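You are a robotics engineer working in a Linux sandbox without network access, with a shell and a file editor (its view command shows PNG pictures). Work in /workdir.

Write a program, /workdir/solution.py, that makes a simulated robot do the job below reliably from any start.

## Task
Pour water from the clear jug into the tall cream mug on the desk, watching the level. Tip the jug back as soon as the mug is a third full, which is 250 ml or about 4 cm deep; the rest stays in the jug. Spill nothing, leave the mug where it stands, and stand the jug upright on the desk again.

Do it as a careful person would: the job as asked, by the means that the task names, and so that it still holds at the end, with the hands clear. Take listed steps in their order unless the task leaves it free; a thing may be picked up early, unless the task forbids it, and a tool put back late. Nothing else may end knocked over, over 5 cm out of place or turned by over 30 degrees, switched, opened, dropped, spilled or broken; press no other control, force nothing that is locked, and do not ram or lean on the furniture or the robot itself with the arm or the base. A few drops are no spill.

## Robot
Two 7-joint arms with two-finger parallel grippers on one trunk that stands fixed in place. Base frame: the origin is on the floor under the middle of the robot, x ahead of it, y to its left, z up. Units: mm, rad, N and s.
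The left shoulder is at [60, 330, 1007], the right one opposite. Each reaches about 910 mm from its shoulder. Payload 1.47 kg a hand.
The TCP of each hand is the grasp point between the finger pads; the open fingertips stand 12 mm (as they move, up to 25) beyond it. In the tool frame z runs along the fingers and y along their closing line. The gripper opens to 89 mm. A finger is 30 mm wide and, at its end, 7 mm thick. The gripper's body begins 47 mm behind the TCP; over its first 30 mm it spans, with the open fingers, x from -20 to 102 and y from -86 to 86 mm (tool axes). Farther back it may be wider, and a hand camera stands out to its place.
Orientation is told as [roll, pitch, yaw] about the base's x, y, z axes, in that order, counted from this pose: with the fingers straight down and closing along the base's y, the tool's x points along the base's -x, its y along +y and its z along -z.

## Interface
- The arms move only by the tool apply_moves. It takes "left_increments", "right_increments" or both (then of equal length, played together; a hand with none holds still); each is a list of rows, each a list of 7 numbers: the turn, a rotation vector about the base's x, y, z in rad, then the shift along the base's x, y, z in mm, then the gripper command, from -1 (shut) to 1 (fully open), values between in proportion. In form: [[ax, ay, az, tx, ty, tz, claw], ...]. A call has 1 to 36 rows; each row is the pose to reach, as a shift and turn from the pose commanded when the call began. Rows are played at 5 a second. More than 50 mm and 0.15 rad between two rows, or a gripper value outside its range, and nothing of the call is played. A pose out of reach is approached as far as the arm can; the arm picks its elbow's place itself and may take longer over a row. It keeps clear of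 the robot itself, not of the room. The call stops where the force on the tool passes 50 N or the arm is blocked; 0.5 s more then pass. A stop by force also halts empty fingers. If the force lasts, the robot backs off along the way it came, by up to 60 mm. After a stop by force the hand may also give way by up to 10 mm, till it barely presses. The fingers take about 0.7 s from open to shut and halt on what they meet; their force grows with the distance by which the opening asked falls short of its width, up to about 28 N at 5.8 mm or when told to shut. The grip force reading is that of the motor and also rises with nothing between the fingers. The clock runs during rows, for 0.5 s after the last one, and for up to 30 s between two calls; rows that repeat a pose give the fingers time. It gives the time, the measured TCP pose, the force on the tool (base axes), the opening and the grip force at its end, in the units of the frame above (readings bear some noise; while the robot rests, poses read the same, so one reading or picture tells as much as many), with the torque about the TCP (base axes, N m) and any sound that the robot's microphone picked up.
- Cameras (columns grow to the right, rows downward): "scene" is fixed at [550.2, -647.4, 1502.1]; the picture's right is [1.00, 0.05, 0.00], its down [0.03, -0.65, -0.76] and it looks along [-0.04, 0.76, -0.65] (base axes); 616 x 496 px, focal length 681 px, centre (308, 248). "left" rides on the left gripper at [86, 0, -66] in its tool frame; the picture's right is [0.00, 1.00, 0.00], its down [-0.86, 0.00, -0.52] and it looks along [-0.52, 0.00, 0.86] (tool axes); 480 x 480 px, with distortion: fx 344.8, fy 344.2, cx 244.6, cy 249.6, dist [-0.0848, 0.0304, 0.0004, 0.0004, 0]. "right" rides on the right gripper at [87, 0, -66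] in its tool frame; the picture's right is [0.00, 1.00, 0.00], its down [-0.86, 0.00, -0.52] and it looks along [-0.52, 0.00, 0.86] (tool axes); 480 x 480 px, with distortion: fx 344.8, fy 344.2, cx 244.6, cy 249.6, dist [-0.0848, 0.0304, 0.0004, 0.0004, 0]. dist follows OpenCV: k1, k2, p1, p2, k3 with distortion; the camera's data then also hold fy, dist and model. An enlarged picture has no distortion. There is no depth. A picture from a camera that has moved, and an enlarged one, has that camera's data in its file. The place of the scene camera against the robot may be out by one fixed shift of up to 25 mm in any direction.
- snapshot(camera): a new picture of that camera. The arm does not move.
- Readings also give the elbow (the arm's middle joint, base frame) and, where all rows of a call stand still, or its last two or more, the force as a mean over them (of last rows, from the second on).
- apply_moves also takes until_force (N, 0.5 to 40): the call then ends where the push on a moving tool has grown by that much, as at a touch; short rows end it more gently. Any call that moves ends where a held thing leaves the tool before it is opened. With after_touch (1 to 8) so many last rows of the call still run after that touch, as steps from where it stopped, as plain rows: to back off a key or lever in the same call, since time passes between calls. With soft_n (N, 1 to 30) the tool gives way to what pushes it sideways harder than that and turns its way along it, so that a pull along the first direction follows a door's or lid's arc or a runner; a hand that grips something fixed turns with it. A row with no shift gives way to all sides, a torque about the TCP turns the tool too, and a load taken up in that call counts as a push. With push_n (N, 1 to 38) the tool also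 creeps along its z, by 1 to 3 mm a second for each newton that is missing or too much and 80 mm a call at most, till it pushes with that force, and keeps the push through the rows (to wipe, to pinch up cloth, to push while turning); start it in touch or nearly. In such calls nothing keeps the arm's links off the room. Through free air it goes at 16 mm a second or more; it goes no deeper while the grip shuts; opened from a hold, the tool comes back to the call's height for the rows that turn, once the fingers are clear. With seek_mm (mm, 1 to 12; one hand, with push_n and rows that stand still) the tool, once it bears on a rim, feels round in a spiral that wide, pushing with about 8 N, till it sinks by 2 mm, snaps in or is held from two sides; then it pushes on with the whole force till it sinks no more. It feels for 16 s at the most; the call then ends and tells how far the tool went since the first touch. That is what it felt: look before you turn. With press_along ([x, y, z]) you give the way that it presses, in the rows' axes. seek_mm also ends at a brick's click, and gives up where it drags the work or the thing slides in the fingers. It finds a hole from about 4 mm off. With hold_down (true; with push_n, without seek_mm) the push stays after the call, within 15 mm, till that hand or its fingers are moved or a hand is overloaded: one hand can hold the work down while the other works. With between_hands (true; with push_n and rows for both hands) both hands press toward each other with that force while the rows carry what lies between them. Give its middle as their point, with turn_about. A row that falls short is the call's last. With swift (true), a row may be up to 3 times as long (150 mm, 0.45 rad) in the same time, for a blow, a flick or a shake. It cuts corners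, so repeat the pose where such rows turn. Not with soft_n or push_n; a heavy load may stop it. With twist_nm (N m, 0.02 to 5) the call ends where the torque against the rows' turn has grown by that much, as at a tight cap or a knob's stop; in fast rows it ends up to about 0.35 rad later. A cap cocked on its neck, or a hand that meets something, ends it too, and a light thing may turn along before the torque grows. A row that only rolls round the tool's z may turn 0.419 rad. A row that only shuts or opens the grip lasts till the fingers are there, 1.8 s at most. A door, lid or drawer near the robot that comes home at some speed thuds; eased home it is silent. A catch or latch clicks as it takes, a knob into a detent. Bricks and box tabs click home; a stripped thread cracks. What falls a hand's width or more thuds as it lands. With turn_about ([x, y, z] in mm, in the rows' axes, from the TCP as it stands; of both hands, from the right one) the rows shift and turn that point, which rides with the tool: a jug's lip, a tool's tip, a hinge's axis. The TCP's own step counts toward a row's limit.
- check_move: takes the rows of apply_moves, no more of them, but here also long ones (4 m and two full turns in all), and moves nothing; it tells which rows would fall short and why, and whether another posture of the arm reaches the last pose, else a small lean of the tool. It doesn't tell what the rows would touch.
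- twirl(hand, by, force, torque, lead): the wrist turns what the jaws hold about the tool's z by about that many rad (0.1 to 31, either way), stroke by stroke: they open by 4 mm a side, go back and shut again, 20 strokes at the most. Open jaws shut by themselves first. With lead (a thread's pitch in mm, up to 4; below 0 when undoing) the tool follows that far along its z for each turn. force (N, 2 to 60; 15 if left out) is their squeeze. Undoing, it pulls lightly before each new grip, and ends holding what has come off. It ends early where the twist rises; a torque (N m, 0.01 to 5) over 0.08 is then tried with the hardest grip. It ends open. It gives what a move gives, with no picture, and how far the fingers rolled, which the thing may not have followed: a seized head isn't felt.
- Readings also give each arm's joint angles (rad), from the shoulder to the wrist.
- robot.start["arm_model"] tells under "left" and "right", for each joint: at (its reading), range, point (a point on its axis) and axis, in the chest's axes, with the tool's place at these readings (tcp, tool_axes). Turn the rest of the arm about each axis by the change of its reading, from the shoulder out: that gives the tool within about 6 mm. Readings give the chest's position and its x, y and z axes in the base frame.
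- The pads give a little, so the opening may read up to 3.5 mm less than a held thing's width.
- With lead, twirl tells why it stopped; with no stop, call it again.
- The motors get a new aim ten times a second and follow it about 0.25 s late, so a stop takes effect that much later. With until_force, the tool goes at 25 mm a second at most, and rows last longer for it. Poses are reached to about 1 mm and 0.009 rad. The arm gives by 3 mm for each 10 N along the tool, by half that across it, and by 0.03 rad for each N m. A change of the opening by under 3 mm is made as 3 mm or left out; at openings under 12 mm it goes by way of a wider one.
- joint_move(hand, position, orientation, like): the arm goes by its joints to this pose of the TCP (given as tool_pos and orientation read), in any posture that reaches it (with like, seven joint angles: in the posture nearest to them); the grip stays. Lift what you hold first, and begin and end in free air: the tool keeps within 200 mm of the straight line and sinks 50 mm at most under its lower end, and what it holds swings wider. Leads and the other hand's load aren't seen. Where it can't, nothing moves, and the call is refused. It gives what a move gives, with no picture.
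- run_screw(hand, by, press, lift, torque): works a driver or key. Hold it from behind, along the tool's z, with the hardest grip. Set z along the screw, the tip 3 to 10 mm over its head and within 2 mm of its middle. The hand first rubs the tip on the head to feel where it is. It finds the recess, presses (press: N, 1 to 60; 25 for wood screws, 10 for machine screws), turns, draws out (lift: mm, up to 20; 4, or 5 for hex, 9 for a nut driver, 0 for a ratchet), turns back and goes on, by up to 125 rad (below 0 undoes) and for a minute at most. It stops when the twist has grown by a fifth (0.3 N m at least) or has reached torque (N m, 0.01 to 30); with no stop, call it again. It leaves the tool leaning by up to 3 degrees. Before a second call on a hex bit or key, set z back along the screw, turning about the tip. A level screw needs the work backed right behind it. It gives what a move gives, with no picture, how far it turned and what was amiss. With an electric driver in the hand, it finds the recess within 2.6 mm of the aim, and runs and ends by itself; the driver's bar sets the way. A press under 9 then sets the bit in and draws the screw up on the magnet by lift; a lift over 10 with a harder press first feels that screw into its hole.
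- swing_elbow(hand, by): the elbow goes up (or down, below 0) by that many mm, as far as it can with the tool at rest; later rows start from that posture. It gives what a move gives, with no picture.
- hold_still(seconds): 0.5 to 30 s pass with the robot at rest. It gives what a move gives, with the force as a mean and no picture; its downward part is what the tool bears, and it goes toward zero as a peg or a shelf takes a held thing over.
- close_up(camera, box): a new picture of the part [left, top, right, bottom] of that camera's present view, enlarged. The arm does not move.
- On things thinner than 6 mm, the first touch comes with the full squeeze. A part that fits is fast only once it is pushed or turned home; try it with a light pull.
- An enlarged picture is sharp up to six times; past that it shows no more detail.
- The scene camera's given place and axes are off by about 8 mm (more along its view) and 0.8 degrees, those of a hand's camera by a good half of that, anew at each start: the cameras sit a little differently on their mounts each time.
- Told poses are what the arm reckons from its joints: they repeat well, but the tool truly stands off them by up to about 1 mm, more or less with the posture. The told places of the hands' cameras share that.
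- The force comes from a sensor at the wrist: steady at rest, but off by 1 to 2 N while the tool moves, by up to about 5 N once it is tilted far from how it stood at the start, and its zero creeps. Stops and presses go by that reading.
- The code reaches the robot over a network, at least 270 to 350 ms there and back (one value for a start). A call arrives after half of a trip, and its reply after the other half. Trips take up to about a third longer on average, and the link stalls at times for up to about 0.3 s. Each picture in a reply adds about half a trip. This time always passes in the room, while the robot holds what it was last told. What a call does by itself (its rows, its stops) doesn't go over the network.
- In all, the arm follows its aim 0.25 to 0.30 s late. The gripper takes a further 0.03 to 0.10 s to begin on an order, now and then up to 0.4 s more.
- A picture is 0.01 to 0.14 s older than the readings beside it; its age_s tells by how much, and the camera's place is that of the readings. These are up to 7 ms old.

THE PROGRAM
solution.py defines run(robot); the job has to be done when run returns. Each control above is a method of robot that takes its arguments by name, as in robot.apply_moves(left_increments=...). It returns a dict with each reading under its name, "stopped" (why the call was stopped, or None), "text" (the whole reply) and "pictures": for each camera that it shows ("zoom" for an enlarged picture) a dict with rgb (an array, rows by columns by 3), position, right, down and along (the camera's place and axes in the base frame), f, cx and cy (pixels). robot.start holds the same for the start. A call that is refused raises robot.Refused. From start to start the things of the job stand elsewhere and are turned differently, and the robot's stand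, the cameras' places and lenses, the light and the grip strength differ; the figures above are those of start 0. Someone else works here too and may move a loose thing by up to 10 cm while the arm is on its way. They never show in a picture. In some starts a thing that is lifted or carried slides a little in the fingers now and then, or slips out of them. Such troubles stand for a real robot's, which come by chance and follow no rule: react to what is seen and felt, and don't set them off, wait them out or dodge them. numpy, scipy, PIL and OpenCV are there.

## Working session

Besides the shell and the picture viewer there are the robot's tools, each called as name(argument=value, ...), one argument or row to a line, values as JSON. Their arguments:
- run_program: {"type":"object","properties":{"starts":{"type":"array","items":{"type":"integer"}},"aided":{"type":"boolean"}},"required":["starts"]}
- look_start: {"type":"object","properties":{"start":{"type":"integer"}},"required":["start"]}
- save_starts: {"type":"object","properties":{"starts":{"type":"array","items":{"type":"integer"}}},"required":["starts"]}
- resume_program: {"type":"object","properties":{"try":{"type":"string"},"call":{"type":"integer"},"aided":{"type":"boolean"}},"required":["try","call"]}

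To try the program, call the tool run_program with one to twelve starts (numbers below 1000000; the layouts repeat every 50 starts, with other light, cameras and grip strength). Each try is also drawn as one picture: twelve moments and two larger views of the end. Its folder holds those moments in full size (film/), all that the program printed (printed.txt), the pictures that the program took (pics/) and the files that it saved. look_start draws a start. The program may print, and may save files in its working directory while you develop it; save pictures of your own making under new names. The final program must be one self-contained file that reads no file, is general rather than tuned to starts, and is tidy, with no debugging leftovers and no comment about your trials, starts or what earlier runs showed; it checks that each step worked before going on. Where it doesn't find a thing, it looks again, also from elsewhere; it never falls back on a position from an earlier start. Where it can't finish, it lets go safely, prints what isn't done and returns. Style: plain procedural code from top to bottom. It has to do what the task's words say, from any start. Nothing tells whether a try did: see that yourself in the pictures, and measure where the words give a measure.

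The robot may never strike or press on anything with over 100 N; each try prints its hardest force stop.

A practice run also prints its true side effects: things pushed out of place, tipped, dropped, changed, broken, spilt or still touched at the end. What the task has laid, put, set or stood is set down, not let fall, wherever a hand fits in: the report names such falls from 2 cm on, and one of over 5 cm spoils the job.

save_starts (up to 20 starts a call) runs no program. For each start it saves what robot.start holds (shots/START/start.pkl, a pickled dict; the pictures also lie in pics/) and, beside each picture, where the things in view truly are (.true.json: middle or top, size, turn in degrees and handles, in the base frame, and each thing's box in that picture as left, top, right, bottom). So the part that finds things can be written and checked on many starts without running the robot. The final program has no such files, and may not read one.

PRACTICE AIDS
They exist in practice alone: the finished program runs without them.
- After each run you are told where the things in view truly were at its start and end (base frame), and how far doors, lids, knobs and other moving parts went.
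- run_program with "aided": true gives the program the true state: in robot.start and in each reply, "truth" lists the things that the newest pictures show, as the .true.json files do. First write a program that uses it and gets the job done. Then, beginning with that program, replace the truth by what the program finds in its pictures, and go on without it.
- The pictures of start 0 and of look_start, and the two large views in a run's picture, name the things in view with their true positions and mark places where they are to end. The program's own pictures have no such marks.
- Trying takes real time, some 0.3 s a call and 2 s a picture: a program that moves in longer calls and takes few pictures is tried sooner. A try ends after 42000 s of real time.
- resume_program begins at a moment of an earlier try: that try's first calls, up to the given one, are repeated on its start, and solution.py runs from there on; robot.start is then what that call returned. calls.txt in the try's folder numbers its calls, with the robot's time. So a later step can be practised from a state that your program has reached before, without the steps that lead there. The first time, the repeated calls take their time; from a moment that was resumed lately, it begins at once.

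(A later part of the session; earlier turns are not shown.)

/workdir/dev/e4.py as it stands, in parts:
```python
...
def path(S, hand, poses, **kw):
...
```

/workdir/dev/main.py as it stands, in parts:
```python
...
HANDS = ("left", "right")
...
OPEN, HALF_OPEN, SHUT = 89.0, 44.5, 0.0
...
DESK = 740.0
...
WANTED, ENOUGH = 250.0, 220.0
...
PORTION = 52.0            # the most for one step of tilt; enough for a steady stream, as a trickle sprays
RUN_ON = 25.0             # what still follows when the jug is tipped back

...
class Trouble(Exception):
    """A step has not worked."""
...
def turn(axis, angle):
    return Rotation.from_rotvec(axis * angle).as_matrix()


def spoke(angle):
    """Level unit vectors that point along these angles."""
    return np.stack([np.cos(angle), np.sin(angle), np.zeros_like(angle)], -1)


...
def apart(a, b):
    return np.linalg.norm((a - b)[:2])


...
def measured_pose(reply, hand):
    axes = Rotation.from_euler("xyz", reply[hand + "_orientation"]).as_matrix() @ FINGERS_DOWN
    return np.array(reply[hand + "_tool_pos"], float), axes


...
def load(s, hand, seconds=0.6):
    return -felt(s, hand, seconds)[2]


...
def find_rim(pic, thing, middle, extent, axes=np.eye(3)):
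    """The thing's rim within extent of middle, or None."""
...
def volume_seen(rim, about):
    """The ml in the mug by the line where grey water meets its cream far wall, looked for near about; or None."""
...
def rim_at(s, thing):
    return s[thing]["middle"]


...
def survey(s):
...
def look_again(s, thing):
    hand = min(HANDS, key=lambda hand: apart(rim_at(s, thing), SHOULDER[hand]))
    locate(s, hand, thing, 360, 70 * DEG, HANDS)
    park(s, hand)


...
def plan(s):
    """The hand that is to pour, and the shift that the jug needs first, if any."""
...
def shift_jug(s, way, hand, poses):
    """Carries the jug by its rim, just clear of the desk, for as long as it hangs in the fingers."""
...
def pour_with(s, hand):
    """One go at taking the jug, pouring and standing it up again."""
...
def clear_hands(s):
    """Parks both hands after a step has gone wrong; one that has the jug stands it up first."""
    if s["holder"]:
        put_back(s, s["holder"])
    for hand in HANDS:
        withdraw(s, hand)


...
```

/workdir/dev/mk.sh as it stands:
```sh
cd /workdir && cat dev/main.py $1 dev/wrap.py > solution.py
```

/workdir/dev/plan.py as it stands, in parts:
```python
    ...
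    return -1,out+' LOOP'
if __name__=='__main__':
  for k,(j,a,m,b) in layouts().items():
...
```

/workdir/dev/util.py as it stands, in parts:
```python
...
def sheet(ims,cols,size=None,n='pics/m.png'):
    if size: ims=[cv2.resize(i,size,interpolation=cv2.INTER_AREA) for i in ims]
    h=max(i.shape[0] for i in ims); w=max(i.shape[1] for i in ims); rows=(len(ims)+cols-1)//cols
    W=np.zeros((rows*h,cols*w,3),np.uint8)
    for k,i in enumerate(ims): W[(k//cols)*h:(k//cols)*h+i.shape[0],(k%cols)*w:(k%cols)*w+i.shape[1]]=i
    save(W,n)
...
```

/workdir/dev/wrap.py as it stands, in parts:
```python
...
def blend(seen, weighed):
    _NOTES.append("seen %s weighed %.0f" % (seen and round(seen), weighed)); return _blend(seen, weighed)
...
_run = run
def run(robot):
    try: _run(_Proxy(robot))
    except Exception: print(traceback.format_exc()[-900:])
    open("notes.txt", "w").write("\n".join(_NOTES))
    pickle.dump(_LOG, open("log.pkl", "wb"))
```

```bash
cd /workdir && cp dev/main.py dev/main_v6.py && python - <<'EOF'
p='dev/main.py'
t=open(p).read()
a=t.index('def run(robot):')
t=t[:a]+'''def do_job(s):
    """Goes on with whatever the jug and the mug need next, looking at both again after each step."""
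    survey(s)
    for _ in range(15):
        hand, shift = plan(s)
        try:
            if shift:
                shift_jug(s, *shift)
            else:
                pour_with(s, hand)
        except (Trouble, s["robot"].Refused) as trouble:
            print(f"Beginning anew, since {trouble}.")
            clear_hands(s)
        look_again(s, "mug")
        look_again(s, "jug")
        if s["volume"] > ENOUGH:
            return
    raise Trouble("the jug could not be brought to the mug")


def run(robot):
    s = {"robot": robot, "reply": robot.start, "volume": 0.0, "holder": None, "lifted": False,
         "aim": {hand: measured_pose(robot.start, hand) for hand in HANDS},
         "grip": {hand: OPEN for hand in HANDS},
         "empty": {hand: np.zeros(3) for hand in HANDS},
         "camera_error": {camera: np.zeros(3) for camera in HANDS + ("scene",)}}
    try:
        do_job(s)
        print(f"Done: the mug holds about {s['volume']:.0f} ml and the jug stands on the desk.")
        return
    except (Trouble, robot.Refused) as trouble:
        print(f"Not done, since {trouble}. The mug holds about {s['volume']:.0f} of {WANTED:.0f} ml.")
    try:
        clear_hands(s)
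    except (Trouble, robot.Refused) as trouble:
        print(f"The hands are not clear either, since {trouble}.")
'''
open(p,'w').write(t)
EOF
python - <<'EOF'
import ast,re
t=open('/workdir/dev/main.py').read()
tree=ast.parse(t)
names=[]
for n in tree.body:
    if isinstance(n,ast.FunctionDef) or isinstance(n,ast.ClassDef): names.append(n.name)
    elif isinstance(n,ast.Assign):
        for tg in n.targets:
            for x in ast.walk(tg):
                if isinstance(x,ast.Name): names.append(x.id)
    elif isinstance(n,(ast.Import,ast.ImportFrom)):
        for a in n.names: names.append(a.asname or a.name)
used={}
for x in ast.walk(tree):
    if isinstance(x,ast.Name) and isinstance(x.ctx,ast.Load): used[x.id]=used.get(x.id,0)+1
print('unused',[n for n in names if n not in used])
for f in [n for n in ast.walk(tree) if isinstance(n,ast.FunctionDef)]:
    st={x.id for x in ast.walk(f) if isinstance(x,ast.Name) and isinstance(x.ctx,ast.Store)}|{a.arg for a in f.args.args}
    ld={x.id for x in ast.walk(f) if isinstance(x,ast.Name) and isinstance(x.ctx,ast.Load)}
    if st-ld-{'_'}: print(f.name, st-ld-{'_'})
print(max(len(l) for l in t.splitlines()))
EOF
cat dev/mk.sh; cat dev/wrap.py
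```

```text
unused ['run']
127
cd /workdir && cat dev/main.py $1 dev/wrap.py > solution.py


# ---- development wrapper
import pickle, traceback
np.set_printoptions(precision=1, suppress=True, linewidth=200)
_LOG = []
_TRUTH = {}
_STAGE = ["start"]
class _Proxy:
    def __init__(self, robot): self._r = robot; self.start = robot.start; self.Refused = robot.Refused
    def __getattr__(self, name):
        def call(**kw):
            r = getattr(self._r, name)(**kw)
            for t in r.get("truth", []): _TRUTH[t["name"]] = t
            if name != "check_move": _LOG.append(("%03d_%s" % (len(_LOG), _STAGE[-1]), r))
            if (r.get("stopped") and _STAGE[-1] != "put_back") or (name != "check_move" and "out of reach" in r["text"]):
                print("   !", _STAGE[-1], len(_LOG), str(r.get("stopped"))[:90], [l[:150] for l in r["text"].split("\n") if "reach" in l])
            for l in r["text"].split("\n"):
                if l.startswith("sound") or "heard" in l: print("   ~", _STAGE[-1], l[:120])
            return r
        return call
def _err(s):
    out = ""
    if "water jug" in _TRUTH and "jug" in s:
        t = _TRUTH["water jug"]; a = t["yaw"] * DEG
        if t["tilt"] < 3: out += " jug err %s %.1f" % ((rim_at(s, "jug") - t["centre"] + 26.5 * spoke(a))[:2], wrapped(stand_of(s["jug"])[1] - a) / DEG)
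        else: out += " jug tilt %d" % t["tilt"]
    if "mug" in _TRUTH and "mug" in s:
        t = _TRUTH["mug"]; out += " mug err %s" % (rim_at(s, "mug") - t["centre"] + 20 * spoke(t["yaw"] * DEG))[:2]
    return out
_NOTES = []
_blend, _watch = blend, watch
def blend(seen, weighed):
    _NOTES.append("seen %s weighed %.0f" % (seen and round(seen), weighed)); return _blend(seen, weighed)
def watch(s, hand, about):
    r = _watch(s, hand, about)
    _NOTES.append("t %.1f tilt %.1f about %.0f w %.1f %s" % (s["reply"]["time"], tilt_of(held_jug(s, hand)[1]) / DEG, about, s["reply"][hand + "_grip_width"], r)); return r
_roll = roll_upright
def roll_upright(s, hand):
    t = _TRUTH.get("water jug"); p, ax = s["aim"][hand]
    _NOTES.append("w %.1f h %s" % (s["reply"][hand + "_grip_width"], t and ((t["handles"][0] - p) @ ax).round())); _roll(s, hand)
def _traced(name):
    f = globals()[name]
    def g(s, *a):
        _STAGE.append(name)
        try: r = f(s, *a)
        finally: _STAGE.pop()
        extra = ""
        if name == "shift_jug": extra = " by %s%s to %s %.0f" % (a[1], " lean" if a[2][0][1][2, 2] > -0.99 else "", a[0][-1][0][:2], wrapped(a[0][-1][1]) / DEG)
        if name in ("pour", "put_back") and _NOTES: extra = " " + _NOTES[-1]
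        if name == "look_again" and _STAGE[-1] == "start" and s["volume"] == 0 and a[0] == "jug": return r
        if name == "take_handle": extra = " " + a[0]
        if name == "look_again" and a[0] == "mug": return r
        if name == "look_again" and s["volume"] == 0: return r
        print("%.0f" % s["reply"]["time"], name, r if isinstance(r, bool) else "", (_err(s).split(" mug")[0] if name in ("put_back", "survey") else "") + extra)
        return r
    globals()[name] = g
for _n in ("survey", "search", "shift_jug", "take_handle", "pour", "put_back", "look_again"): _traced(_n)
_run = run
def run(robot):
    try: _run(_Proxy(robot))
    except Exception: print(traceback.format_exc()[-900:])
    open("notes.txt", "w").write("\n".join(_NOTES))
    pickle.dump(_LOG, open("log.pkl", "wb"))
```

```bash
cd /workdir && sh dev/mk.sh "" && python -c "import solution"
```

```text
(no output)
```

run_program(
  starts=[101,103,105,107,110,112,114,118,121,124,126,129],
  aided=false,
)

```text
start 101: the program ran to its end; ended at 342 s after 190 calls; force stops 0; side effects: none; picture: runs/036_start101/film.png
truly, at the start (base frame, mm): water jug middle [726.0, -159.0, 845.0], turned -67.0 degrees; mug middle [816.0, 290.0, 808.0], turned 84.0 degrees
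truly, at the end (base frame, mm): water jug middle [698.0, 66.0, 845.0], turned 75.0 degrees; mug middle [816.0, 290.0, 808.0], turned 84.0 degrees
truly, parts that move: little desk lamp power button slides from 0 (shut) to 3 (open) mm: -0 at the start, -0 to -0 on the way, -0 at the end; audio interface gain knob turns from 0 (shut) to 270 (open) degrees: 0 at the start, 0 to 0 on the way, 0 at the end; audio interface phantom switch turns from 0 (shut) to 50 (open) degrees: -0 at the start, -0 to -0 on the way, -0 at the end; audio interface monitor knob turns from 0 (shut) to 270 (open) degrees: 135 at the start, 135 to 135 on the way, 135 at the end; far screen power button slides from 0 (shut) to 2 (open) mm: -0 at the start, -0 to -0 on the way, -0 at the end
48 survey  
135 shift_jug   by right lean to [ 689. -134.] 44
179 take_handle True  left
254 pour   seen 252 weighed 249
321 put_back   w 15.5 h None
342 look_again  
Done: the mug holds about 251 ml and the jug stands on the desk.

start 103: the program ran to its end; ended at 321 s after 207 calls; force stops 0; side effects: none; picture: runs/036_start103/film.png
truly, at the start (base frame, mm): water jug middle [689.0, -219.0, 845.0], turned 110.0 degrees; mug middle [679.0, 96.0, 808.0], turned -140.0 degrees
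truly, at the end (base frame, mm): water jug middle [676.0, 414.0, 845.0], turned 66.0 degrees; mug middle [679.0, 96.0, 808.0], turned -140.0 degrees
truly, parts that move: tablet power button slides from 0 (shut) to 1 (open) mm: -0 at the start, -0 to -0 on the way, -0 at the end; audio interface gain knob turns from 0 (shut) to 270 (open) degrees: 0 at the start, 0 to 0 on the way, 0 at the end; audio interface phantom switch turns from 0 (shut) to 50 (open) degrees: -0 at the start, -0 to -0 on the way, -0 at the end; audio interface monitor knob turns from 0 (shut) to 270 (open) degrees: 135 at the start, 135 to 135 on the way, 135 at the end; little desk lamp power button slides from 0 (shut) to 3 (open) mm: -0 at the start, -0 to -0 on the way, -0 at the end; far screen power button slides from 0 (shut) to 2 (open) mm: -0 at the start, -0 to -0 on the way, -0 at the end
45 survey  
123 shift_jug   by right to [ 639. -234.] 56
168 take_handle True  left
241 pour   seen 261 weighed 327
300 put_back   w 15.5 h None
321 look_again  
Done: the mug holds about 277 ml and the jug stands on the desk.

start 105: the program ran to its end; ended at 340 s after 211 calls; force stops 0; side effects: none; picture: runs/036_start105/film.png
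truly, at the start (base frame, mm): water jug middle [600.0, -135.0, 845.0], turned -77.0 degrees; mug middle [639.0, 330.0, 808.0], turned -17.0 degrees
truly, at the end (base frame, mm): water jug middle [647.0, 28.0, 845.0], turned 71.0 degrees; mug middle [639.0, 330.0, 808.0], turned -17.0 degrees
truly, parts that move: tablet power button slides from 0 (shut) to 1 (open) mm: -0 at the start, -0 to -0 on the way, -0 at the end; audio interface gain knob turns from 0 (shut) to 270 (open) degrees: 0 at the start, 0 to 0 on the way, 0 at the end; audio interface phantom switch turns from 0 (shut) to 50 (open) degrees: -0 at the start, -0 to -0 on the way, -0 at the end; audio interface monitor knob turns from 0 (shut) to 270 (open) degrees: 135 at the start, 135 to 135 on the way, 135 at the end; little desk lamp power button slides from 0 (shut) to 3 (open) mm: -0 at the start, -0 to -0 on the way, -0 at the end; far screen power button slides from 0 (shut) to 2 (open) mm: -0 at the start, -0 to -0 on the way, -0 at the end
46 survey  
132 shift_jug   by right to [ 614. -120.] 41
176 take_handle True  left
253 pour   seen 281 weighed 246
318 put_back   w 15.6 h None
340 look_again  
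Done: the mug holds about 272 ml and the jug stands on the desk.

start 107: the program ran to its end; ended at 348 s after 209 calls; force stops 0; side effects: none; picture: runs/036_start107/film.png
truly, at the start (base frame, mm): water jug middle [682.0, -277.0, 845.0], turned 83.0 degrees; mug middle [709.0, 178.0, 808.0], turned 123.0 degrees
truly, at the end (base frame, mm): water jug middle [701.0, -150.0, 845.0], turned 63.0 degrees; mug middle [709.0, 178.0, 808.0], turned 123.0 degrees
truly, parts that move: audio interface phantom switch turns from 0 (shut) to 50 (open) degrees: -0 at the start, -0 to -0 on the way, -0 at the end; audio interface gain knob turns from 0 (shut) to 270 (open) degrees: 0 at the start, 0 to 0 on the way, 0 at the end; audio interface monitor knob turns from 0 (shut) to 270 (open) degrees: 135 at the start, 135 to 135 on the way, 135 at the end; little desk lamp power button slides from 0 (shut) to 3 (open) mm: -0 at the start, -0 to -0 on the way, -0 at the end; far screen power button slides from 0 (shut) to 2 (open) mm: -0 at the start, -0 to -0 on the way, -0 at the end
48 survey  
134 shift_jug   by right to [ 664. -222.] 58
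181 take_handle True  left
259 pour   seen 249 weighed 193
328 put_back   w 15.6 h None
348 look_again  
Done: the mug holds about 235 ml and the jug stands on the desk.

start 110: the program ran to its end; ended at 324 s after 190 calls; force stops 0; side effects: none; picture: runs/036_start110/film.png
truly, at the start (base frame, mm): water jug middle [598.0, 98.0, 845.0], turned 96.0 degrees; mug middle [763.0, 278.0, 808.0], turned -61.0 degrees
truly, at the end (base frame, mm): water jug middle [674.0, 40.0, 845.0], turned 103.0 degrees; mug middle [763.0, 278.0, 808.0], turned -61.0 degrees
truly, parts that move: tablet power button slides from 0 (shut) to 1 (open) mm: -0 at the start, -0 to -0 on the way, -0 at the end; little desk lamp power button slides from 0 (shut) to 3 (open) mm: -0 at the start, -0 to -0 on the way, -0 at the end; far screen power button slides from 0 (shut) to 2 (open) mm: -0 at the start, -0 to -0 on the way, -0 at the end; audio interface gain knob turns from 0 (shut) to 270 (open) degrees: 0 at the start, 0 to 0 on the way, 0 at the end; audio interface phantom switch turns from 0 (shut) to 50 (open) degrees: -0 at the start, -0 to -0 on the way, -0 at the end
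45 survey  
122 shift_jug   by left to [614.  12.] 50
165 take_handle True  left
238 pour   seen 251 weighed 250
302 put_back   w 15.5 h None
323 look_again  
Done: the mug holds about 251 ml and the jug stands on the desk.

start 112: the program ran to its end; ended at 349 s after 239 calls; force stops 0; side effects: none; picture: runs/036_start112/film.png
truly, at the start (base frame, mm): water jug middle [656.0, -207.0, 845.0], turned 175.0 degrees; mug middle [704.0, 38.0, 808.0], turned -78.0 degrees
truly, at the end (base frame, mm): water jug middle [729.0, -223.0, 845.0], turned -49.0 degrees; mug middle [704.0, 38.0, 808.0], turned -78.0 degrees
truly, parts that move: audio interface gain knob turns from 0 (shut) to 270 (open) degrees: 0 at the start, 0 to 0 on the way, 0 at the end; audio interface phantom switch turns from 0 (shut) to 50 (open) degrees: -0 at the start, -0 to -0 on the way, -0 at the end; tablet power button slides from 0 (shut) to 1 (open) mm: -0 at the start, -0 to -0 on the way, -0 at the end; audio interface monitor knob turns from 0 (shut) to 270 (open) degrees: 135 at the start, 135 to 135 on the way, 135 at the end; near screen power button slides from 0 (shut) to 2 (open) mm: -0 at the start, -0 to -0 on the way, -0 at the end; far screen power button slides from 0 (shut) to 2 (open) mm: -0 at the start, -0 to -0 on the way, -0 at the end
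46 survey  
144 shift_jug   by right to [ 689. -203.] -49
200 take_handle True  right
266 pour   seen 264 weighed 221
326 put_back   w 15.7 h None
348 look_again  
Done: the mug holds about 254 ml and the jug stands on the desk.

start 114: the program ran to its end; ended at 326 s after 213 calls; force stops 0; side effects: none; picture: runs/036_start114/film.png
truly, at the start (base frame, mm): water jug middle [595.0, -33.0, 845.0], turned 109.0 degrees; mug middle [703.0, 272.0, 808.0], turned 1.0 degrees
truly, at the end (base frame, mm): water jug middle [675.0, -27.0, 845.0], turned 68.0 degrees; mug middle [703.0, 272.0, 808.0], turned 1.0 degrees
truly, parts that move: tablet power button slides from 0 (shut) to 1 (open) mm: -0 at the start, -0 to -0 on the way, -0 at the end; little desk lamp power button slides from 0 (shut) to 3 (open) mm: -0 at the start, -0 to -0 on the way, -0 at the end; audio interface gain knob turns from 0 (shut) to 270 (open) degrees: 0 at the start, 0 to 0 on the way, 0 at the end; far screen power button slides from 0 (shut) to 2 (open) mm: -0 at the start, -0 to -0 on the way, -0 at the end; audio interface phantom switch turns from 0 (shut) to 50 (open) degrees: -0 at the start, -0 to -0 on the way, -0 at the end
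44 survey  
122 shift_jug   by right to [614. -51.] 65
167 take_handle True  left
241 pour   seen 262 weighed 239
307 put_back   w 15.6 h None
326 look_again  
Done: the mug holds about 256 ml and the jug stands on the desk.

start 118: the program ran to its end; ended at 326 s after 191 calls; force stops 0; side effects: none; picture: runs/036_start118/film.png
truly, at the start (base frame, mm): water jug middle [715.0, -304.0, 845.0], turned -6.0 degrees; mug middle [745.0, 302.0, 808.0], turned 79.0 degrees
truly, at the end (base frame, mm): water jug middle [667.0, 24.0, 845.0], turned 74.0 degrees; mug middle [745.0, 302.0, 808.0], turned 79.0 degrees
truly, parts that move: tablet power button slides from 0 (shut) to 1 (open) mm: -0 at the start, -0 to -0 on the way, -0 at the end; little desk lamp power button slides from 0 (shut) to 3 (open) mm: -0 at the start, -0 to -0 on the way, -0 at the end; audio interface monitor knob turns from 0 (shut) to 270 (open) degrees: 135 at the start, 135 to 135 on the way, 135 at the end; audio interface phantom switch turns from 0 (shut) to 50 (open) degrees: -0 at the start, -0 to -0 on the way, -0 at the end; audio interface gain knob turns from 0 (shut) to 270 (open) degrees: 0 at the start, 0 to 0 on the way, 0 at the end; far screen power button slides from 0 (shut) to 2 (open) mm: -0 at the start, -0 to -0 on the way, -0 at the end
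44 survey  
119 shift_jug   by right to [ 635. -249.] 55
162 take_handle True  left
241 pour   seen 265 weighed 268
307 put_back   w 15.6 h None
326 look_again  
Done: the mug holds about 266 ml and the jug stands on the desk.

start 121: the program ran to its end; ended at 335 s after 189 calls; force stops 0; side effects: none; picture: runs/036_start121/film.png
truly, at the start (base frame, mm): water jug middle [559.0, -186.0, 845.0], turned -42.0 degrees; mug middle [775.0, 336.0, 808.0], turned 165.0 degrees
truly, at the end (base frame, mm): water jug middle [627.0, 123.0, 845.0], turned 58.0 degrees; mug middle [775.0, 336.0, 808.0], turned 165.0 degrees; far screen middle [962.0, 167.0, 1136.0], turned -74.0 degrees
truly, parts that move: little desk lamp power button slides from 0 (shut) to 3 (open) mm: -0 at the start, -0 to -0 on the way, -0 at the end; tablet power button slides from 0 (shut) to 1 (open) mm: -0 at the start, -0 to -0 on the way, -0 at the end; audio interface monitor knob turns from 0 (shut) to 270 (open) degrees: 135 at the start, 135 to 135 on the way, 135 at the end; audio interface gain knob turns from 0 (shut) to 270 (open) degrees: 0 at the start, 0 to 0 on the way, 0 at the end; audio interface phantom switch turns from 0 (shut) to 50 (open) degrees: -0 at the start, -0 to -0 on the way, -0 at the end; far screen power button slides from 0 (shut) to 2 (open) mm: -0 at the start, -0 to -0 on the way, -0 at the end
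48 survey  
125 shift_jug   by right to [ 564. -172.] 35
170 take_handle True  left
244 pour   seen 263 weighed 283
312 put_back   w 15.5 h None
335 look_again  
Done: the mug holds about 268 ml and the jug stands on the desk.

start 124: the program ran to its end; ended at 340 s after 209 calls; force stops 0; side effects: none; picture: runs/036_start124/film.png
truly, at the start (base frame, mm): water jug middle [608.0, -174.0, 845.0], turned 131.0 degrees; mug middle [598.0, 254.0, 808.0], turned -5.0 degrees
truly, at the end (base frame, mm): water jug middle [639.0, -88.0, 845.0], turned 91.0 degrees; mug middle [598.0, 254.0, 808.0], turned -5.0 degrees
truly, parts that move: tablet power button slides from 0 (shut) to 1 (open) mm: -0 at the start, -0 to -0 on the way, -0 at the end; audio interface gain knob turns from 0 (shut) to 270 (open) degrees: 0 at the start, 0 to 0 on the way, 0 at the end; audio interface phantom switch turns from 0 (shut) to 50 (open) degrees: -0 at the start, -0 to -0 on the way, -0 at the end; audio interface monitor knob turns from 0 (shut) to 270 (open) degrees: 135 at the start, 135 to 135 on the way, 135 at the end; little desk lamp power button slides from 0 (shut) to 3 (open) mm: -0 at the start, -0 to -0 on the way, -0 at the end; far screen power button slides from 0 (shut) to 2 (open) mm: -0 at the start, -0 to -0 on the way, -0 at the end
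46 survey  
126 shift_jug   by right to [ 612. -199.] 56
175 take_handle True  left
252 pour   seen 264 weighed 241
319 put_back   w 15.9 h None
340 look_again  
Done: the mug holds about 258 ml and the jug stands on the desk.

start 126: the program ran to its end; ended at 329 s after 228 calls; force stops 0; side effects: none; picture: runs/036_start126/film.png
truly, at the start (base frame, mm): water jug middle [647.0, -237.0, 845.0], turned 90.0 degrees; mug middle [654.0, -8.0, 808.0], turned 10.0 degrees
truly, at the end (base frame, mm): water jug middle [653.0, -297.0, 845.0], turned -56.0 degrees; mug middle [654.0, -8.0, 808.0], turned 10.0 degrees; far screen middle [962.0, 167.0, 1136.0], turned -74.0 degrees
truly, parts that move: tablet power button slides from 0 (shut) to 1 (open) mm: -0 at the start, -0 to -0 on the way, -0 at the end; audio interface phantom switch turns from 0 (shut) to 50 (open) degrees: -0 at the start, -0 to -0 on the way, -0 at the end; audio interface gain knob turns from 0 (shut) to 270 (open) degrees: 0 at the start, 0 to 0 on the way, 0 at the end; audio interface monitor knob turns from 0 (shut) to 270 (open) degrees: 135 at the start, 135 to 135 on the way, 135 at the end; near screen power button slides from 0 (shut) to 2 (open) mm: -0 at the start, -0 to -0 on the way, -0 at the end
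45 survey  
131 shift_jug   by right to [ 637. -282.] -55
187 take_handle True  right
251 pour   seen 261 weighed 293
308 put_back   w 15.2 h None
329 look_again  
Done: the mug holds about 269 ml and the jug stands on the desk.

start 129: the program ran to its end; ended at 229 s after 139 calls; force stops 0; side effects: none; picture: runs/036_start129/film.png
truly, at the start (base frame, mm): water jug middle [641.0, -263.0, 845.0], turned -51.0 degrees; mug middle [610.0, 299.0, 808.0], turned -145.0 degrees
truly, at the end (base frame, mm): water jug middle [679.0, 33.0, 845.0], turned -47.0 degrees; mug middle [610.0, 299.0, 808.0], turned -145.0 degrees
truly, parts that move: tablet power button slides from 0 (shut) to 1 (open) mm: -0 at the start, -0 to -0 on the way, -0 at the end; audio interface monitor knob turns from 0 (shut) to 270 (open) degrees: 135 at the start, 135 to 135 on the way, 135 at the end; audio interface phantom switch turns from 0 (shut) to 50 (open) degrees: -0 at the start, -0 to -0 on the way, -0 at the end; audio interface gain knob turns from 0 (shut) to 270 (open) degrees: 0 at the start, 0 to 0 on the way, 0 at the end; near screen power button slides from 0 (shut) to 2 (open) mm: -0 at the start, -0 to -0 on the way, -0 at the end
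44 survey  
79 take_handle True  right
149 pour   seen 253 weighed 286
209 put_back   w 15.6 h None
229 look_again  
Done: the mug holds about 262 ml and the jug stands on the desk.
```

```bash
cd /workdir && cat dev/util.py && for r in runs/036_start103 runs/036_start105 runs/036_start107; do echo $r; cat $r/notes.txt; echo; done; ls runs/036_start103 runs/036_start103/pics | head -60
```

```text
import pickle, json, numpy as np, cv2
from PIL import Image
def project(cam, P):
    P=np.asarray(P,float); d=P-cam['position']
    z=d@cam['along']; x=d@cam['right']/z; y=d@cam['down']/z
    if 'dist' in cam and cam['dist'] is not None:
        k1,k2,p1,p2,k3=cam['dist']; r2=x*x+y*y; g=1+k1*r2+k2*r2*r2+k3*r2**3
        x,y=x*g+2*p1*x*y+p2*(r2+2*x*x), y*g+p1*(r2+2*y*y)+2*p2*x*y
    return np.stack([cam['cx']+cam['f']*x, cam['cy']+cam.get('fy',cam['f'])*y],-1)
def rectify(cam,o,u,v,ur,vr,s=4,grid=10):
    a=np.arange(ur[0],ur[1],1/s); b=np.arange(vr[1],vr[0],-1/s)
    P=np.asarray(o,float)+a[None,:,None]*np.asarray(u,float)+b[:,None,None]*np.asarray(v,float)
    q=project(cam,P).astype(np.float32)
    im=cv2.remap(cam['rgb'],q[...,0],q[...,1],cv2.INTER_CUBIC)
    if grid:
        for x in range(int(np.ceil(ur[0]/grid))*grid,int(ur[1]),grid):
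            for y in range(int(np.ceil(vr[0]/grid))*grid,int(vr[1]),grid):
                cv2.circle(im,(int((x-ur[0])*s),int((vr[1]-y)*s)),2 if x%50==0 or y%50==0 else 1,(0,255,255) if x%50==0 or y%50==0 else (0,255,0),-1)
            if x%50==0: cv2.putText(im,str(x),(int((x-ur[0])*s),12),0,0.45,(255,255,0),1)
        for y in range(int(np.ceil(vr[0]/50))*50,int(vr[1]),50): cv2.putText(im,str(y),(0,int((vr[1]-y)*s)),0,0.45,(255,255,0),1)
    return im
def save(im,n='pics/m.png'): Image.fromarray(im).save(n)
def sheet(ims,cols,size=None,n='pics/m.png'):
    if size: ims=[cv2.resize(i,size,interpolation=cv2.INTER_AREA) for i in ims]
    h=max(i.shape[0] for i in ims); w=max(i.shape[1] for i in ims); rows=(len(ims)+cols-1)//cols
    W=np.zeros((rows*h,cols*w,3),np.uint8)
    for k,i in enumerate(ims): W[(k//cols)*h:(k//cols)*h+i.shape[0],(k%cols)*w:(k%cols)*w+i.shape[1]]=i
    save(W,n)
def load(run): return pickle.load(open(f'{run}/log.pkl','rb'))
runs/036_start103
t 197.2 tilt 54.0 about 0 w 15.5 (True, array([-12. ,   2.7,   3.4]), None)
t 208.2 tilt 65.7 about 20 w 15.5 (True, array([-11.6,   0.9,   3.5]), None)
t 211.1 tilt 68.4 about 20 w 15.5 (True, array([-11.4,   1.5,   2.8]), None)
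t 213.9 tilt 71.1 about 20 w 15.5 (True, array([-11. ,   1.2,   3. ]), None)
t 216.6 tilt 73.8 about 20 w 15.5 (True, array([-12. ,   0.8,   3.9]), None)
t 219.3 tilt 76.5 about 38 w 15.5 (True, array([-11.5,   1.4,   2.4]), np.float64(37.71661569826688))
seen 38 weighed 38
t 222.9 tilt 78.5 about 127 w 15.5 (True, array([-12.4,   1.3,   3. ]), np.float64(107.44312804092417))
seen 107 weighed 170
t 225.8 tilt 80.2 about 178 w 15.5 (True, array([-11.2,   0.1,   3.1]), np.float64(146.0415096387195))
seen 146 weighed 211
t 228.6 tilt 81.7 about 174 w 15.5 (True, array([-10.8,   0.9,   2.5]), np.float64(195.43642893715477))
seen 195 weighed 160
t 231.5 tilt 83.3 about 254 w 15.5 (True, array([-9.4,  0.7,  2.5]), np.float64(266.9776869805323))
seen 267 weighed 282
t 241.1 tilt 54.0 about 327 w 15.5 (True, array([-11.9,   4.1,   2.7]), np.float64(260.7410248323028))
seen 261 weighed 327
w 15.5 h None
runs/036_start105
t 209.8 tilt 54.0 about 0 w 15.6 (True, array([-11.2,  -1.8,   5. ]), None)
t 221.0 tilt 65.7 about 20 w 15.6 (True, array([-8. , -2. ,  4.9]), None)
t 223.9 tilt 68.4 about 20 w 15.6 (True, array([-8.3, -2. ,  5.2]), None)
t 226.7 tilt 71.1 about 20 w 15.6 (True, array([-8.7, -2.5,  4.9]), None)
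t 229.5 tilt 73.8 about 20 w 15.6 (True, array([-7.8, -1.8,  4.1]), np.float64(-21.54756284372501))
t 232.3 tilt 76.5 about 20 w 15.6 (True, array([-9.1, -3.3,  4.3]), np.float64(38.280927651239004))
seen 38 weighed -4
t 235.2 tilt 78.6 about 31 w 15.6 (True, array([-8.9, -3.3,  5.1]), np.float64(104.49738256700968))
seen 104 weighed -14
t 238.0 tilt 80.7 about 107 w 15.6 (True, array([-7. , -2.8,  3.7]), np.float64(168.12717411867348))
seen 168 weighed 88
t 240.7 tilt 82.6 about 174 w 15.6 (True, array([-6.8, -4. ,  4.6]), np.float64(202.37885457821992))
seen 202 weighed 169
t 243.6 tilt 84.3 about 217 w 15.6 (True, array([-8.7, -3.3,  4.4]), np.float64(257.38056349001687))
seen 257 weighed 210
t 252.8 tilt 54.0 about 246 w 15.6 (True, array([-8.5, -1.5,  6.1]), np.float64(280.5676388233876))
seen 281 weighed 246
w 15.6 h None
runs/036_start107
t 212.4 tilt 54.0 about 0 w 15.6 (True, array([-6.1,  2.4,  3.9]), None)
t 223.8 tilt 65.7 about 20 w 15.6 (True, array([-7.4,  0.6,  5.6]), None)
t 226.8 tilt 68.4 about 20 w 15.6 (True, array([-6.6,  0.2,  5. ]), None)
t 229.7 tilt 71.1 about 20 w 15.6 (True, array([-6.7, -0.4,  5.4]), None)
t 232.7 tilt 73.8 about 35 w 15.6 (True, array([-9. , -0.6,  6.5]), None)
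t 236.6 tilt 76.5 about 45 w 15.6 (True, array([-6.9,  0.5,  4. ]), np.float64(63.13311929242135))
seen 63 weighed 45
t 239.6 tilt 78.3 about 88 w 15.6 (True, array([-9.1, -0.4,  4.9]), np.float64(124.36455376809934))
seen 124 weighed 75
t 242.5 tilt 79.9 about 126 w 15.6 (True, array([-6.2, -1.9,  5.2]), np.float64(169.10058238506957))
seen 169 weighed 106
t 245.3 tilt 81.5 about 187 w 15.6 (True, array([-6. , -1.7,  4.9]), np.float64(210.37056797417998))
seen 210 weighed 188
t 248.3 tilt 82.9 about 216 w 15.6 (True, array([-6.9, -0.6,  4.8]), np.float64(246.38978041567754))
seen 246 weighed 208
t 259.0 tilt 54.0 about 193 w 15.6 (True, array([-8.7,  2.2,  4.9]), np.float64(249.1652359261815))
seen 249 weighed 193
w 15.6 h None
runs/036_start103:
calls.txt
film
film.png
log.pkl
notes.txt
pics
printed.txt
solution.py

runs/036_start103/pics:
000_left.json
000_left.png
000_right.json
000_right.png
000_scene.json
000_scene.png
010_left.json
010_left.png
013_left.json
013_left.png
014_right.json
014_right.png
018_zoom.json
018_zoom.png
020_zoom.json
020_zoom.png
023_zoom.json
023_zoom.png
029_zoom.json
029_zoom.png
031_zoom.json
031_zoom.png
034_zoom.json
034_zoom.png
058_left.json
058_left.png
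061_right.json
061_right.png
109_zoom.json
109_zoom.png
115_zoom.json
115_zoom.png
139_zoom.json
139_zoom.png
144_zoom.json
144_zoom.png
145_right.json
145_right.png
159_zoom.json
159_zoom.png
161_zoom.json
161_zoom.png
168_zoom.json
168_zoom.png
170_zoom.json
170_zoom.png
172_zoom.json
172_zoom.png
174_zoom.json
```

```bash
cd /workdir && cat > dev/fin.py <<'EOF'
import sys, glob, json
sys.path.insert(0,'dev')
from main import *
from util import sheet
from PIL import Image
def getpic(j):
    d=json.load(open(j)); d={k:(np.array(v) if isinstance(v,list) else v) for k,v in d.items()}
    d['rgb']=np.array(Image.open(j[:-5]+'.png').convert('RGB')); return d
def final_mug(run):
    zs=sorted(glob.glob(run+'/pics/*_zoom.json'))
    for j in zs[::-1][:4]:
        pic=getpic(j)
        t=(DESK+135-pic['position'][2])/pic['along'][2]
        rim=find_rim(pic,'mug',pic['position']+t*pic['along'],(40,40))
        if rim and rim['seen']>0.7: return rim
if __name__=='__main__':
    ims=[]
    for run in sys.argv[1:]:
        rim=final_mug(run)
        if not rim: print(run,'none'); continue
        pic=rim['pic']; el=np.degrees(np.arctan2((pic['position']-rim['middle'])[2],apart(pic['position'],rim['middle'])))
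        v=volume_seen(rim,250)
        print(run,'elev %.0f scale %.3f'%(el,rim['scale']),v and round(v), open(run+'/printed.txt').read().strip().split('\n')[-1][:40])
        im=cv2.resize(pic['rgb'],(400,400),interpolation=cv2.INTER_AREA); cv2.putText(im,run[-8:]+' %s'%(v and round(v)),(5,20),0,0.6,(0,255,0),2); ims.append(im)
    sheet(ims,4)
EOF
cat runs/036_start103/pics/174_zoom.json | head -c 600; echo; python dev/fin.py runs/036_*
```

```text
{"position": [474.8, -41.9, 1298.9], "right": [0.5674, -0.8234, 0.001], "down": [-0.6986, -0.4821, -0.5287], "along": [0.4358, 0.2992, -0.8488], "f": 1027.4, "cx": 255.5, "cy": 310.3, "age_s": 0.023}
runs/036_start101 elev 70 scale 0.988 252 Done: the mug holds about 251 ml and the
runs/036_start103 elev 70 scale 0.987 278 Done: the mug holds about 277 ml and the
runs/036_start105 elev 70 scale 0.995 283 Done: the mug holds about 272 ml and the
runs/036_start107 elev 70 scale 0.997 242 Done: the mug holds about 235 ml and the
runs/036_start110 elev 70 scale 1.045 262 Done: the mug holds about 251 ml and the
runs/036_start112 elev 71 scale 1.017 267 Done: the mug holds about 254 ml and the
runs/036_start114 elev 70 scale 1.027 257 Done: the mug holds about 256 ml and the
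runs/036_start118 elev 70 scale 1.038 262 Done: the mug holds about 266 ml and the
runs/036_start121 elev 69 scale 1.057 278 Done: the mug holds about 268 ml and the
runs/036_start124 elev 70 scale 1.023 270 Done: the mug holds about 258 ml and the
runs/036_start126 elev 69 scale 1.018 268 Done: the mug holds about 269 ml and the
runs/036_start129 elev 70 scale 1.019 253 Done: the mug holds about 262 ml and the
```

View /workdir/pics/m.png

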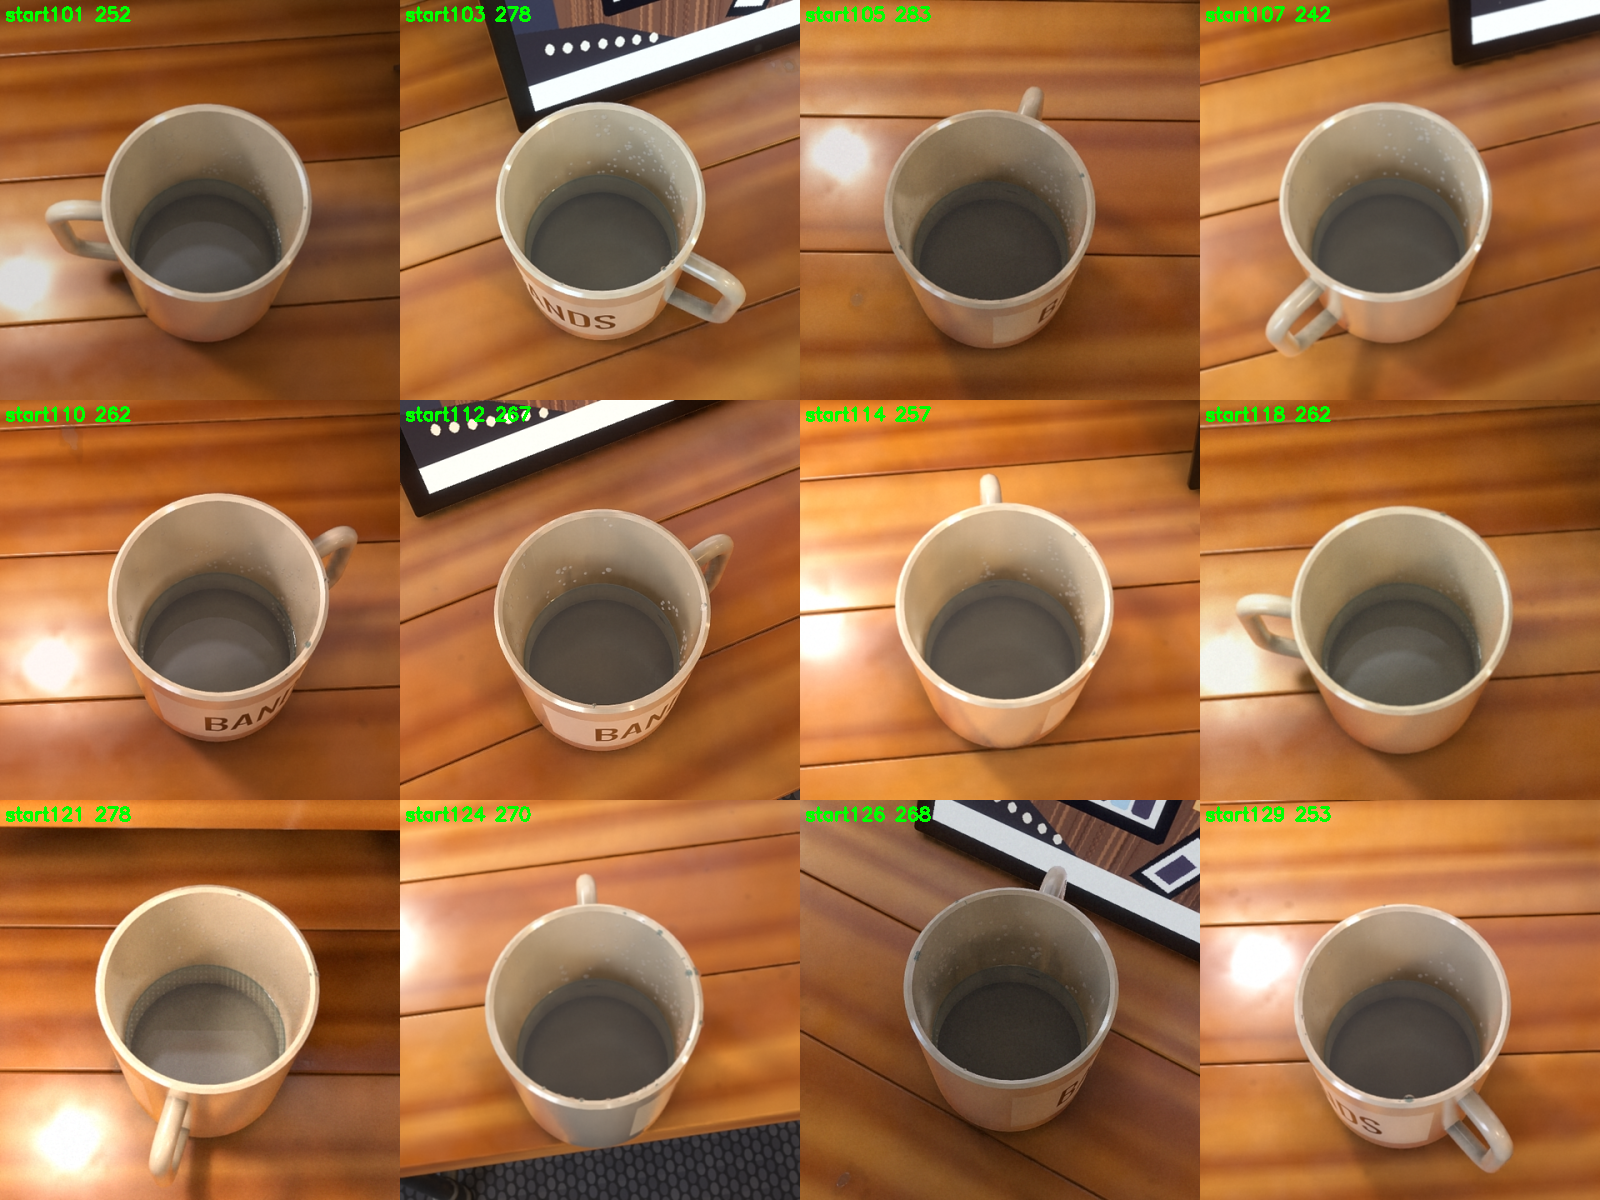

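```bash
cd /workdir && python dev/fin.py runs/030_* runs/031_*; for r in runs/030_* runs/031_* runs/036_*; do echo $r $(grep -E "^seen" $r/notes.txt | awk '{printf "%s/%s ", $2,$4}'); done
```

```text
runs/030_start0 elev 69 scale 1.021 262 Done: the mug holds about 265 ml and the
runs/030_start2 elev 70 scale 1.028 257 Done: the mug holds about 263 ml and the
runs/030_start55 elev 72 scale 1.002 215 Done: the mug holds about 230 ml and the
runs/030_start57 elev 70 scale 1.045 253 Done: the mug holds about 254 ml and the
runs/031_start62 elev 70 scale 1.011 247 Done: the mug holds about 249 ml and the
runs/031_start63 elev 70 scale 1.035 253 Done: the mug holds about 266 ml and the
runs/031_start64 elev 70 scale 1.031 250 Done: the mug holds about 250 ml and the
runs/031_start65 elev 71 scale 1.002 245 Done: the mug holds about 262 ml and the
runs/031_start66 elev 71 scale 1.011 257 Done: the mug holds about 254 ml and the
runs/031_start67 elev 71 scale 0.992 252 Done: the mug holds about 252 ml and the
runs/031_start68 elev 70 scale 1.039 272 Done: the mug holds about 254 ml and the
runs/031_start69 elev 70 scale 1.015 278 Done: the mug holds about 267 ml and the
runs/031_start70 elev 70 scale 1.020 265 Done: the mug holds about 258 ml and the
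runs/031_start72 elev 70 scale 1.031 273 Done: the mug holds about 271 ml and the
runs/031_start73 elev 70 scale 1.005 260 Done: the mug holds about 244 ml and the
runs/031_start74 elev 69 scale 1.018 267 Not done, since the jug is not to be see
runs/030_start0
runs/030_start2
runs/030_start55
runs/030_start57
runs/031_start62 83/58 111/99 192/201 221/191 232/242 250/247
runs/031_start63 62/15 94/97 153/158 208/219 249/270 267/262
runs/031_start64 84/99 150/150 184/231 242/303 246/264
runs/031_start65 18/15 56/25 97/107 160/127 197/189 252/199 263/261
runs/031_start66 37/7 103/58 130/109 197/180 229/191 259/238
runs/031_start67 23/5 60/46 122/97 197/158 216/199 231/240 256/240
runs/031_start68 46/36 144/117 179/148 209/148 252/199 258/243
runs/031_start69 58/23 134/105 149/146 201/176 256/248 271/256
runs/031_start70 70/66 148/127 188/168 235/209 262/247
runs/031_start72 85/53 135/73 217/226 239/226 271/271
runs/031_start73 95/66 140/107 192/178 252/189 250/225
runs/031_start74 25/20 108/51 156/112 187/163 230/224 259/256
runs/036_start101 52/47 64/47 117/98 178/159 241/210 252/249
runs/036_start103 38/38 107/170 146/211 195/160 267/282 261/327
runs/036_start105 38/-4 104/-14 168/88 202/169 257/210 281/246
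runs/036_start107 63/45 124/75 169/106 210/188 246/208 249/193
runs/036_start110 73/37 146/108 195/159 211/179 243/220 251/250
runs/036_start112 85/32 154/93 179/123 249/144 264/221
runs/036_start114 70/35 137/106 173/157 233/218 243/239 262/239
runs/036_start118 53/45 88/86 138/137 191/177 257/290 265/268
runs/036_start121 27/-19 90/93 134/123 197/174 218/225 263/283
runs/036_start124 41/38 121/68 156/99 206/160 239/201 264/241
runs/036_start126 91/51 151/163 187/204 233/224 261/293
runs/036_start129 38/38 51/38 129/109 156/160 210/231 238/242 253/286grep: runs/030_start0/notes.txt: No such file or directory
grep: runs/030_start2/notes.txt: No such file or directory
grep: runs/030_start55/notes.txt: No such file or directory
grep: runs/030_start57/notes.txt: No such file or directory
```

```bash
cd /workdir && cat > dev/reg.py <<'EOF'
import sys,re,glob
sys.path.insert(0,'dev')
from fin import *
D=[]
for run in sorted(glob.glob('runs/031_*')+glob.glob('runs/036_*')+sys.argv[1:]):
    rim=final_mug(run); v=volume_seen(rim,250)
    rows=[];tilt=None
    for l in open(run+'/notes.txt'):
        m=re.match(r't [\d.]+ tilt ([\d.]+)',l)
        if m: tilt=float(m[1])
        m=re.match(r'seen (\S+) weighed (\S+)',l)
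        if m: rows.append((tilt,np.nan if m[1]=='None' else float(m[1]),float(m[2])))
    rows=np.array(rows); D.append((run,v,rows[:-1],rows[-1]))
for n in (2,3,4,5):
  for w in (0,.1,.25,.4):
    e=[v-(24*r[-1,0]+np.mean(((1-w)*r[:,1]+w*r[:,2]-24*r[:,0])[-n:])) for _,v,r,f in D]
    print(n,w,'run-on %.1f sd %.1f'%(np.mean(e),np.std(e)))
for w in (0,.1,.15,.25):
    e=[v-((1-w)*f[1]+w*f[2]) for _,v,r,f in D]; print('final',w,'%.1f sd %.1f'%(np.mean(e),np.std(e)))
print([round(24*r[-1,0]+np.mean((.75*r[:,1]+.25*r[:,2]-24*r[:,0])[-4:])) for _,v,r,f in D])
print([round(v) for _,v,r,f in D])
print([round(r[-1,0]) for _,v,r,f in D])
EOF
python dev/reg.py
```

```text
2 0 run-on 21.3 sd 12.1
2 0.1 run-on 23.0 sd 12.6
2 0.25 run-on 25.5 sd 14.3
2 0.4 run-on 28.0 sd 16.7
3 0 run-on 23.1 sd 12.2
3 0.1 run-on 25.0 sd 12.3
3 0.25 run-on 27.8 sd 13.3
3 0.4 run-on 30.6 sd 15.1
4 0 run-on 25.8 sd 11.1
4 0.1 run-on 27.8 sd 10.9
4 0.25 run-on 30.8 sd 11.7
4 0.4 run-on 33.8 sd 13.5
5 0 run-on 29.2 sd 10.9
5 0.1 run-on 31.2 sd 10.8
5 0.25 run-on 34.3 sd 11.5
5 0.4 run-on 37.3 sd 13.1
final 0 2.1 sd 8.4
final 0.1 2.7 sd 7.9
final 0.15 3.0 sd 7.9
final 0.25 3.5 sd 8.6
[229, 235, 233, 232, 225, 233, 237, 237, 226, 228, 228, 229, 221, 242, 231, 230, 236, 225, 236, 234, 229, 229, 227, 237]
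[247, 253, 250, 245, 257, 252, 272, 278, 265, 273, 260, 267, 252, 278, 283, 242, 262, 267, 257, 262, 278, 270, 268, 253]
[82, 83, 82, 83, 84, 84, 83, 83, 82, 82, 85, 87, 82, 83, 84, 83, 82, 83, 82, 84, 82, 84, 82, 82]
```

```bash
cd /workdir && cat dev/nopour.py && python - <<'EOF'
p='dev/main.py'
t=open(p).read()
def rep(a,b):
    global t
    assert t.count(a)==1,a
    t=t.replace(a,b)
rep('RUN_ON = 25.0 ','RUN_ON = 32.0 ')
rep('''def blend(seen, weighed):
    return weighed if seen is None else 0.75 * seen + 0.25 * weighed
''','''def blend(seen, expected):
    """The volume by the level seen, steadied a little by what is expected from elsewhere."""
    return expected if seen is None else 0.85 * seen + 0.15 * expected
''')
rep('''        look_again(s, "mug")
        look_again(s, "jug")
        if s["volume"] > ENOUGH:
''','''        look_again(s, "mug")
        look_again(s, "jug")
        if s["volume"] > 0:
            s["volume"] = blend(volume_seen(s["mug"], s["volume"]), s["volume"])
        if s["volume"] > ENOUGH:
''')
open(p,'w').write(t)
EOF
cat > dev/fake.py <<'EOF'


# ---- dev: pretend that a thing was moved, by corrupting the belief
_F = {"n": 0, "done": False}
def _rng(s):
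    if "rng" not in _F:
        _F["rng"] = np.random.default_rng(int(abs(s["robot"].start["left_tool_pos"][0]) * 10 + abs(s["robot"].start["right_tool_pos"][1]) * 1000) + _SALT)
        _F["mode"] = _MODES[_F["rng"].integers(len(_MODES))]
    return _F["rng"]
def _corrupt(s, thing):
    r = _rng(s)
    for _ in range(200):
        d = r.uniform(15, 100) * spoke(r.uniform(0, 6.28))
        p = s[thing]["middle"] + d
        other = rim_at(s, "mug" if thing == "jug" else "jug")
        if 70 < p[0] - s["corner"][0] < 260 and (apart(p, other) > 200 or s["lifted"]): break
    s[thing] = dict(s[thing], middle=p, axes=s[thing]["axes"] @ turn(Z, r.uniform(-0.2, 0.2)))
    _F["done"] = True
    print("FAKE", _F["mode"], thing, d[:2])
_plan, _lift, _watch0 = plan, lift_jug, watch
def plan(s):
    _rng(s); _F["n"] += 1
    if not _F["done"]:
        if _F["mode"] == "A": _corrupt(s, "jug")
        if _F["mode"] == "C": _corrupt(s, "mug")
        if _F["mode"] in "BF" and _plan(s)[1] is None: _corrupt(s, "jug" if _F["mode"] == "B" else "mug")
    return _plan(s)
def lift_jug(s, *a):
    _lift(s, *a)
    if not _F["done"] and _F["mode"] == "D": _corrupt(s, "mug")
def watch(s, *a):
    if not _F["done"] and _F["mode"] == "E": _corrupt(s, "mug")
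    return _watch0(s, *a)
_MODES, _SALT = "AABBCDEF", 0
EOF
sed -i 's/^def blend(seen, weighed):/def blend(seen, weighed):/' dev/wrap.py; sh dev/mk.sh "dev/nopour.py dev/fake.py" && python -c "import solution"
```

```text
def pour(s, hand, yaw, slide):
    for tilt in (54, 62, 54): tilt_jug(s, hand, yaw, tilt * DEG, slide, 10)
    s["volume"] = 250.0
```

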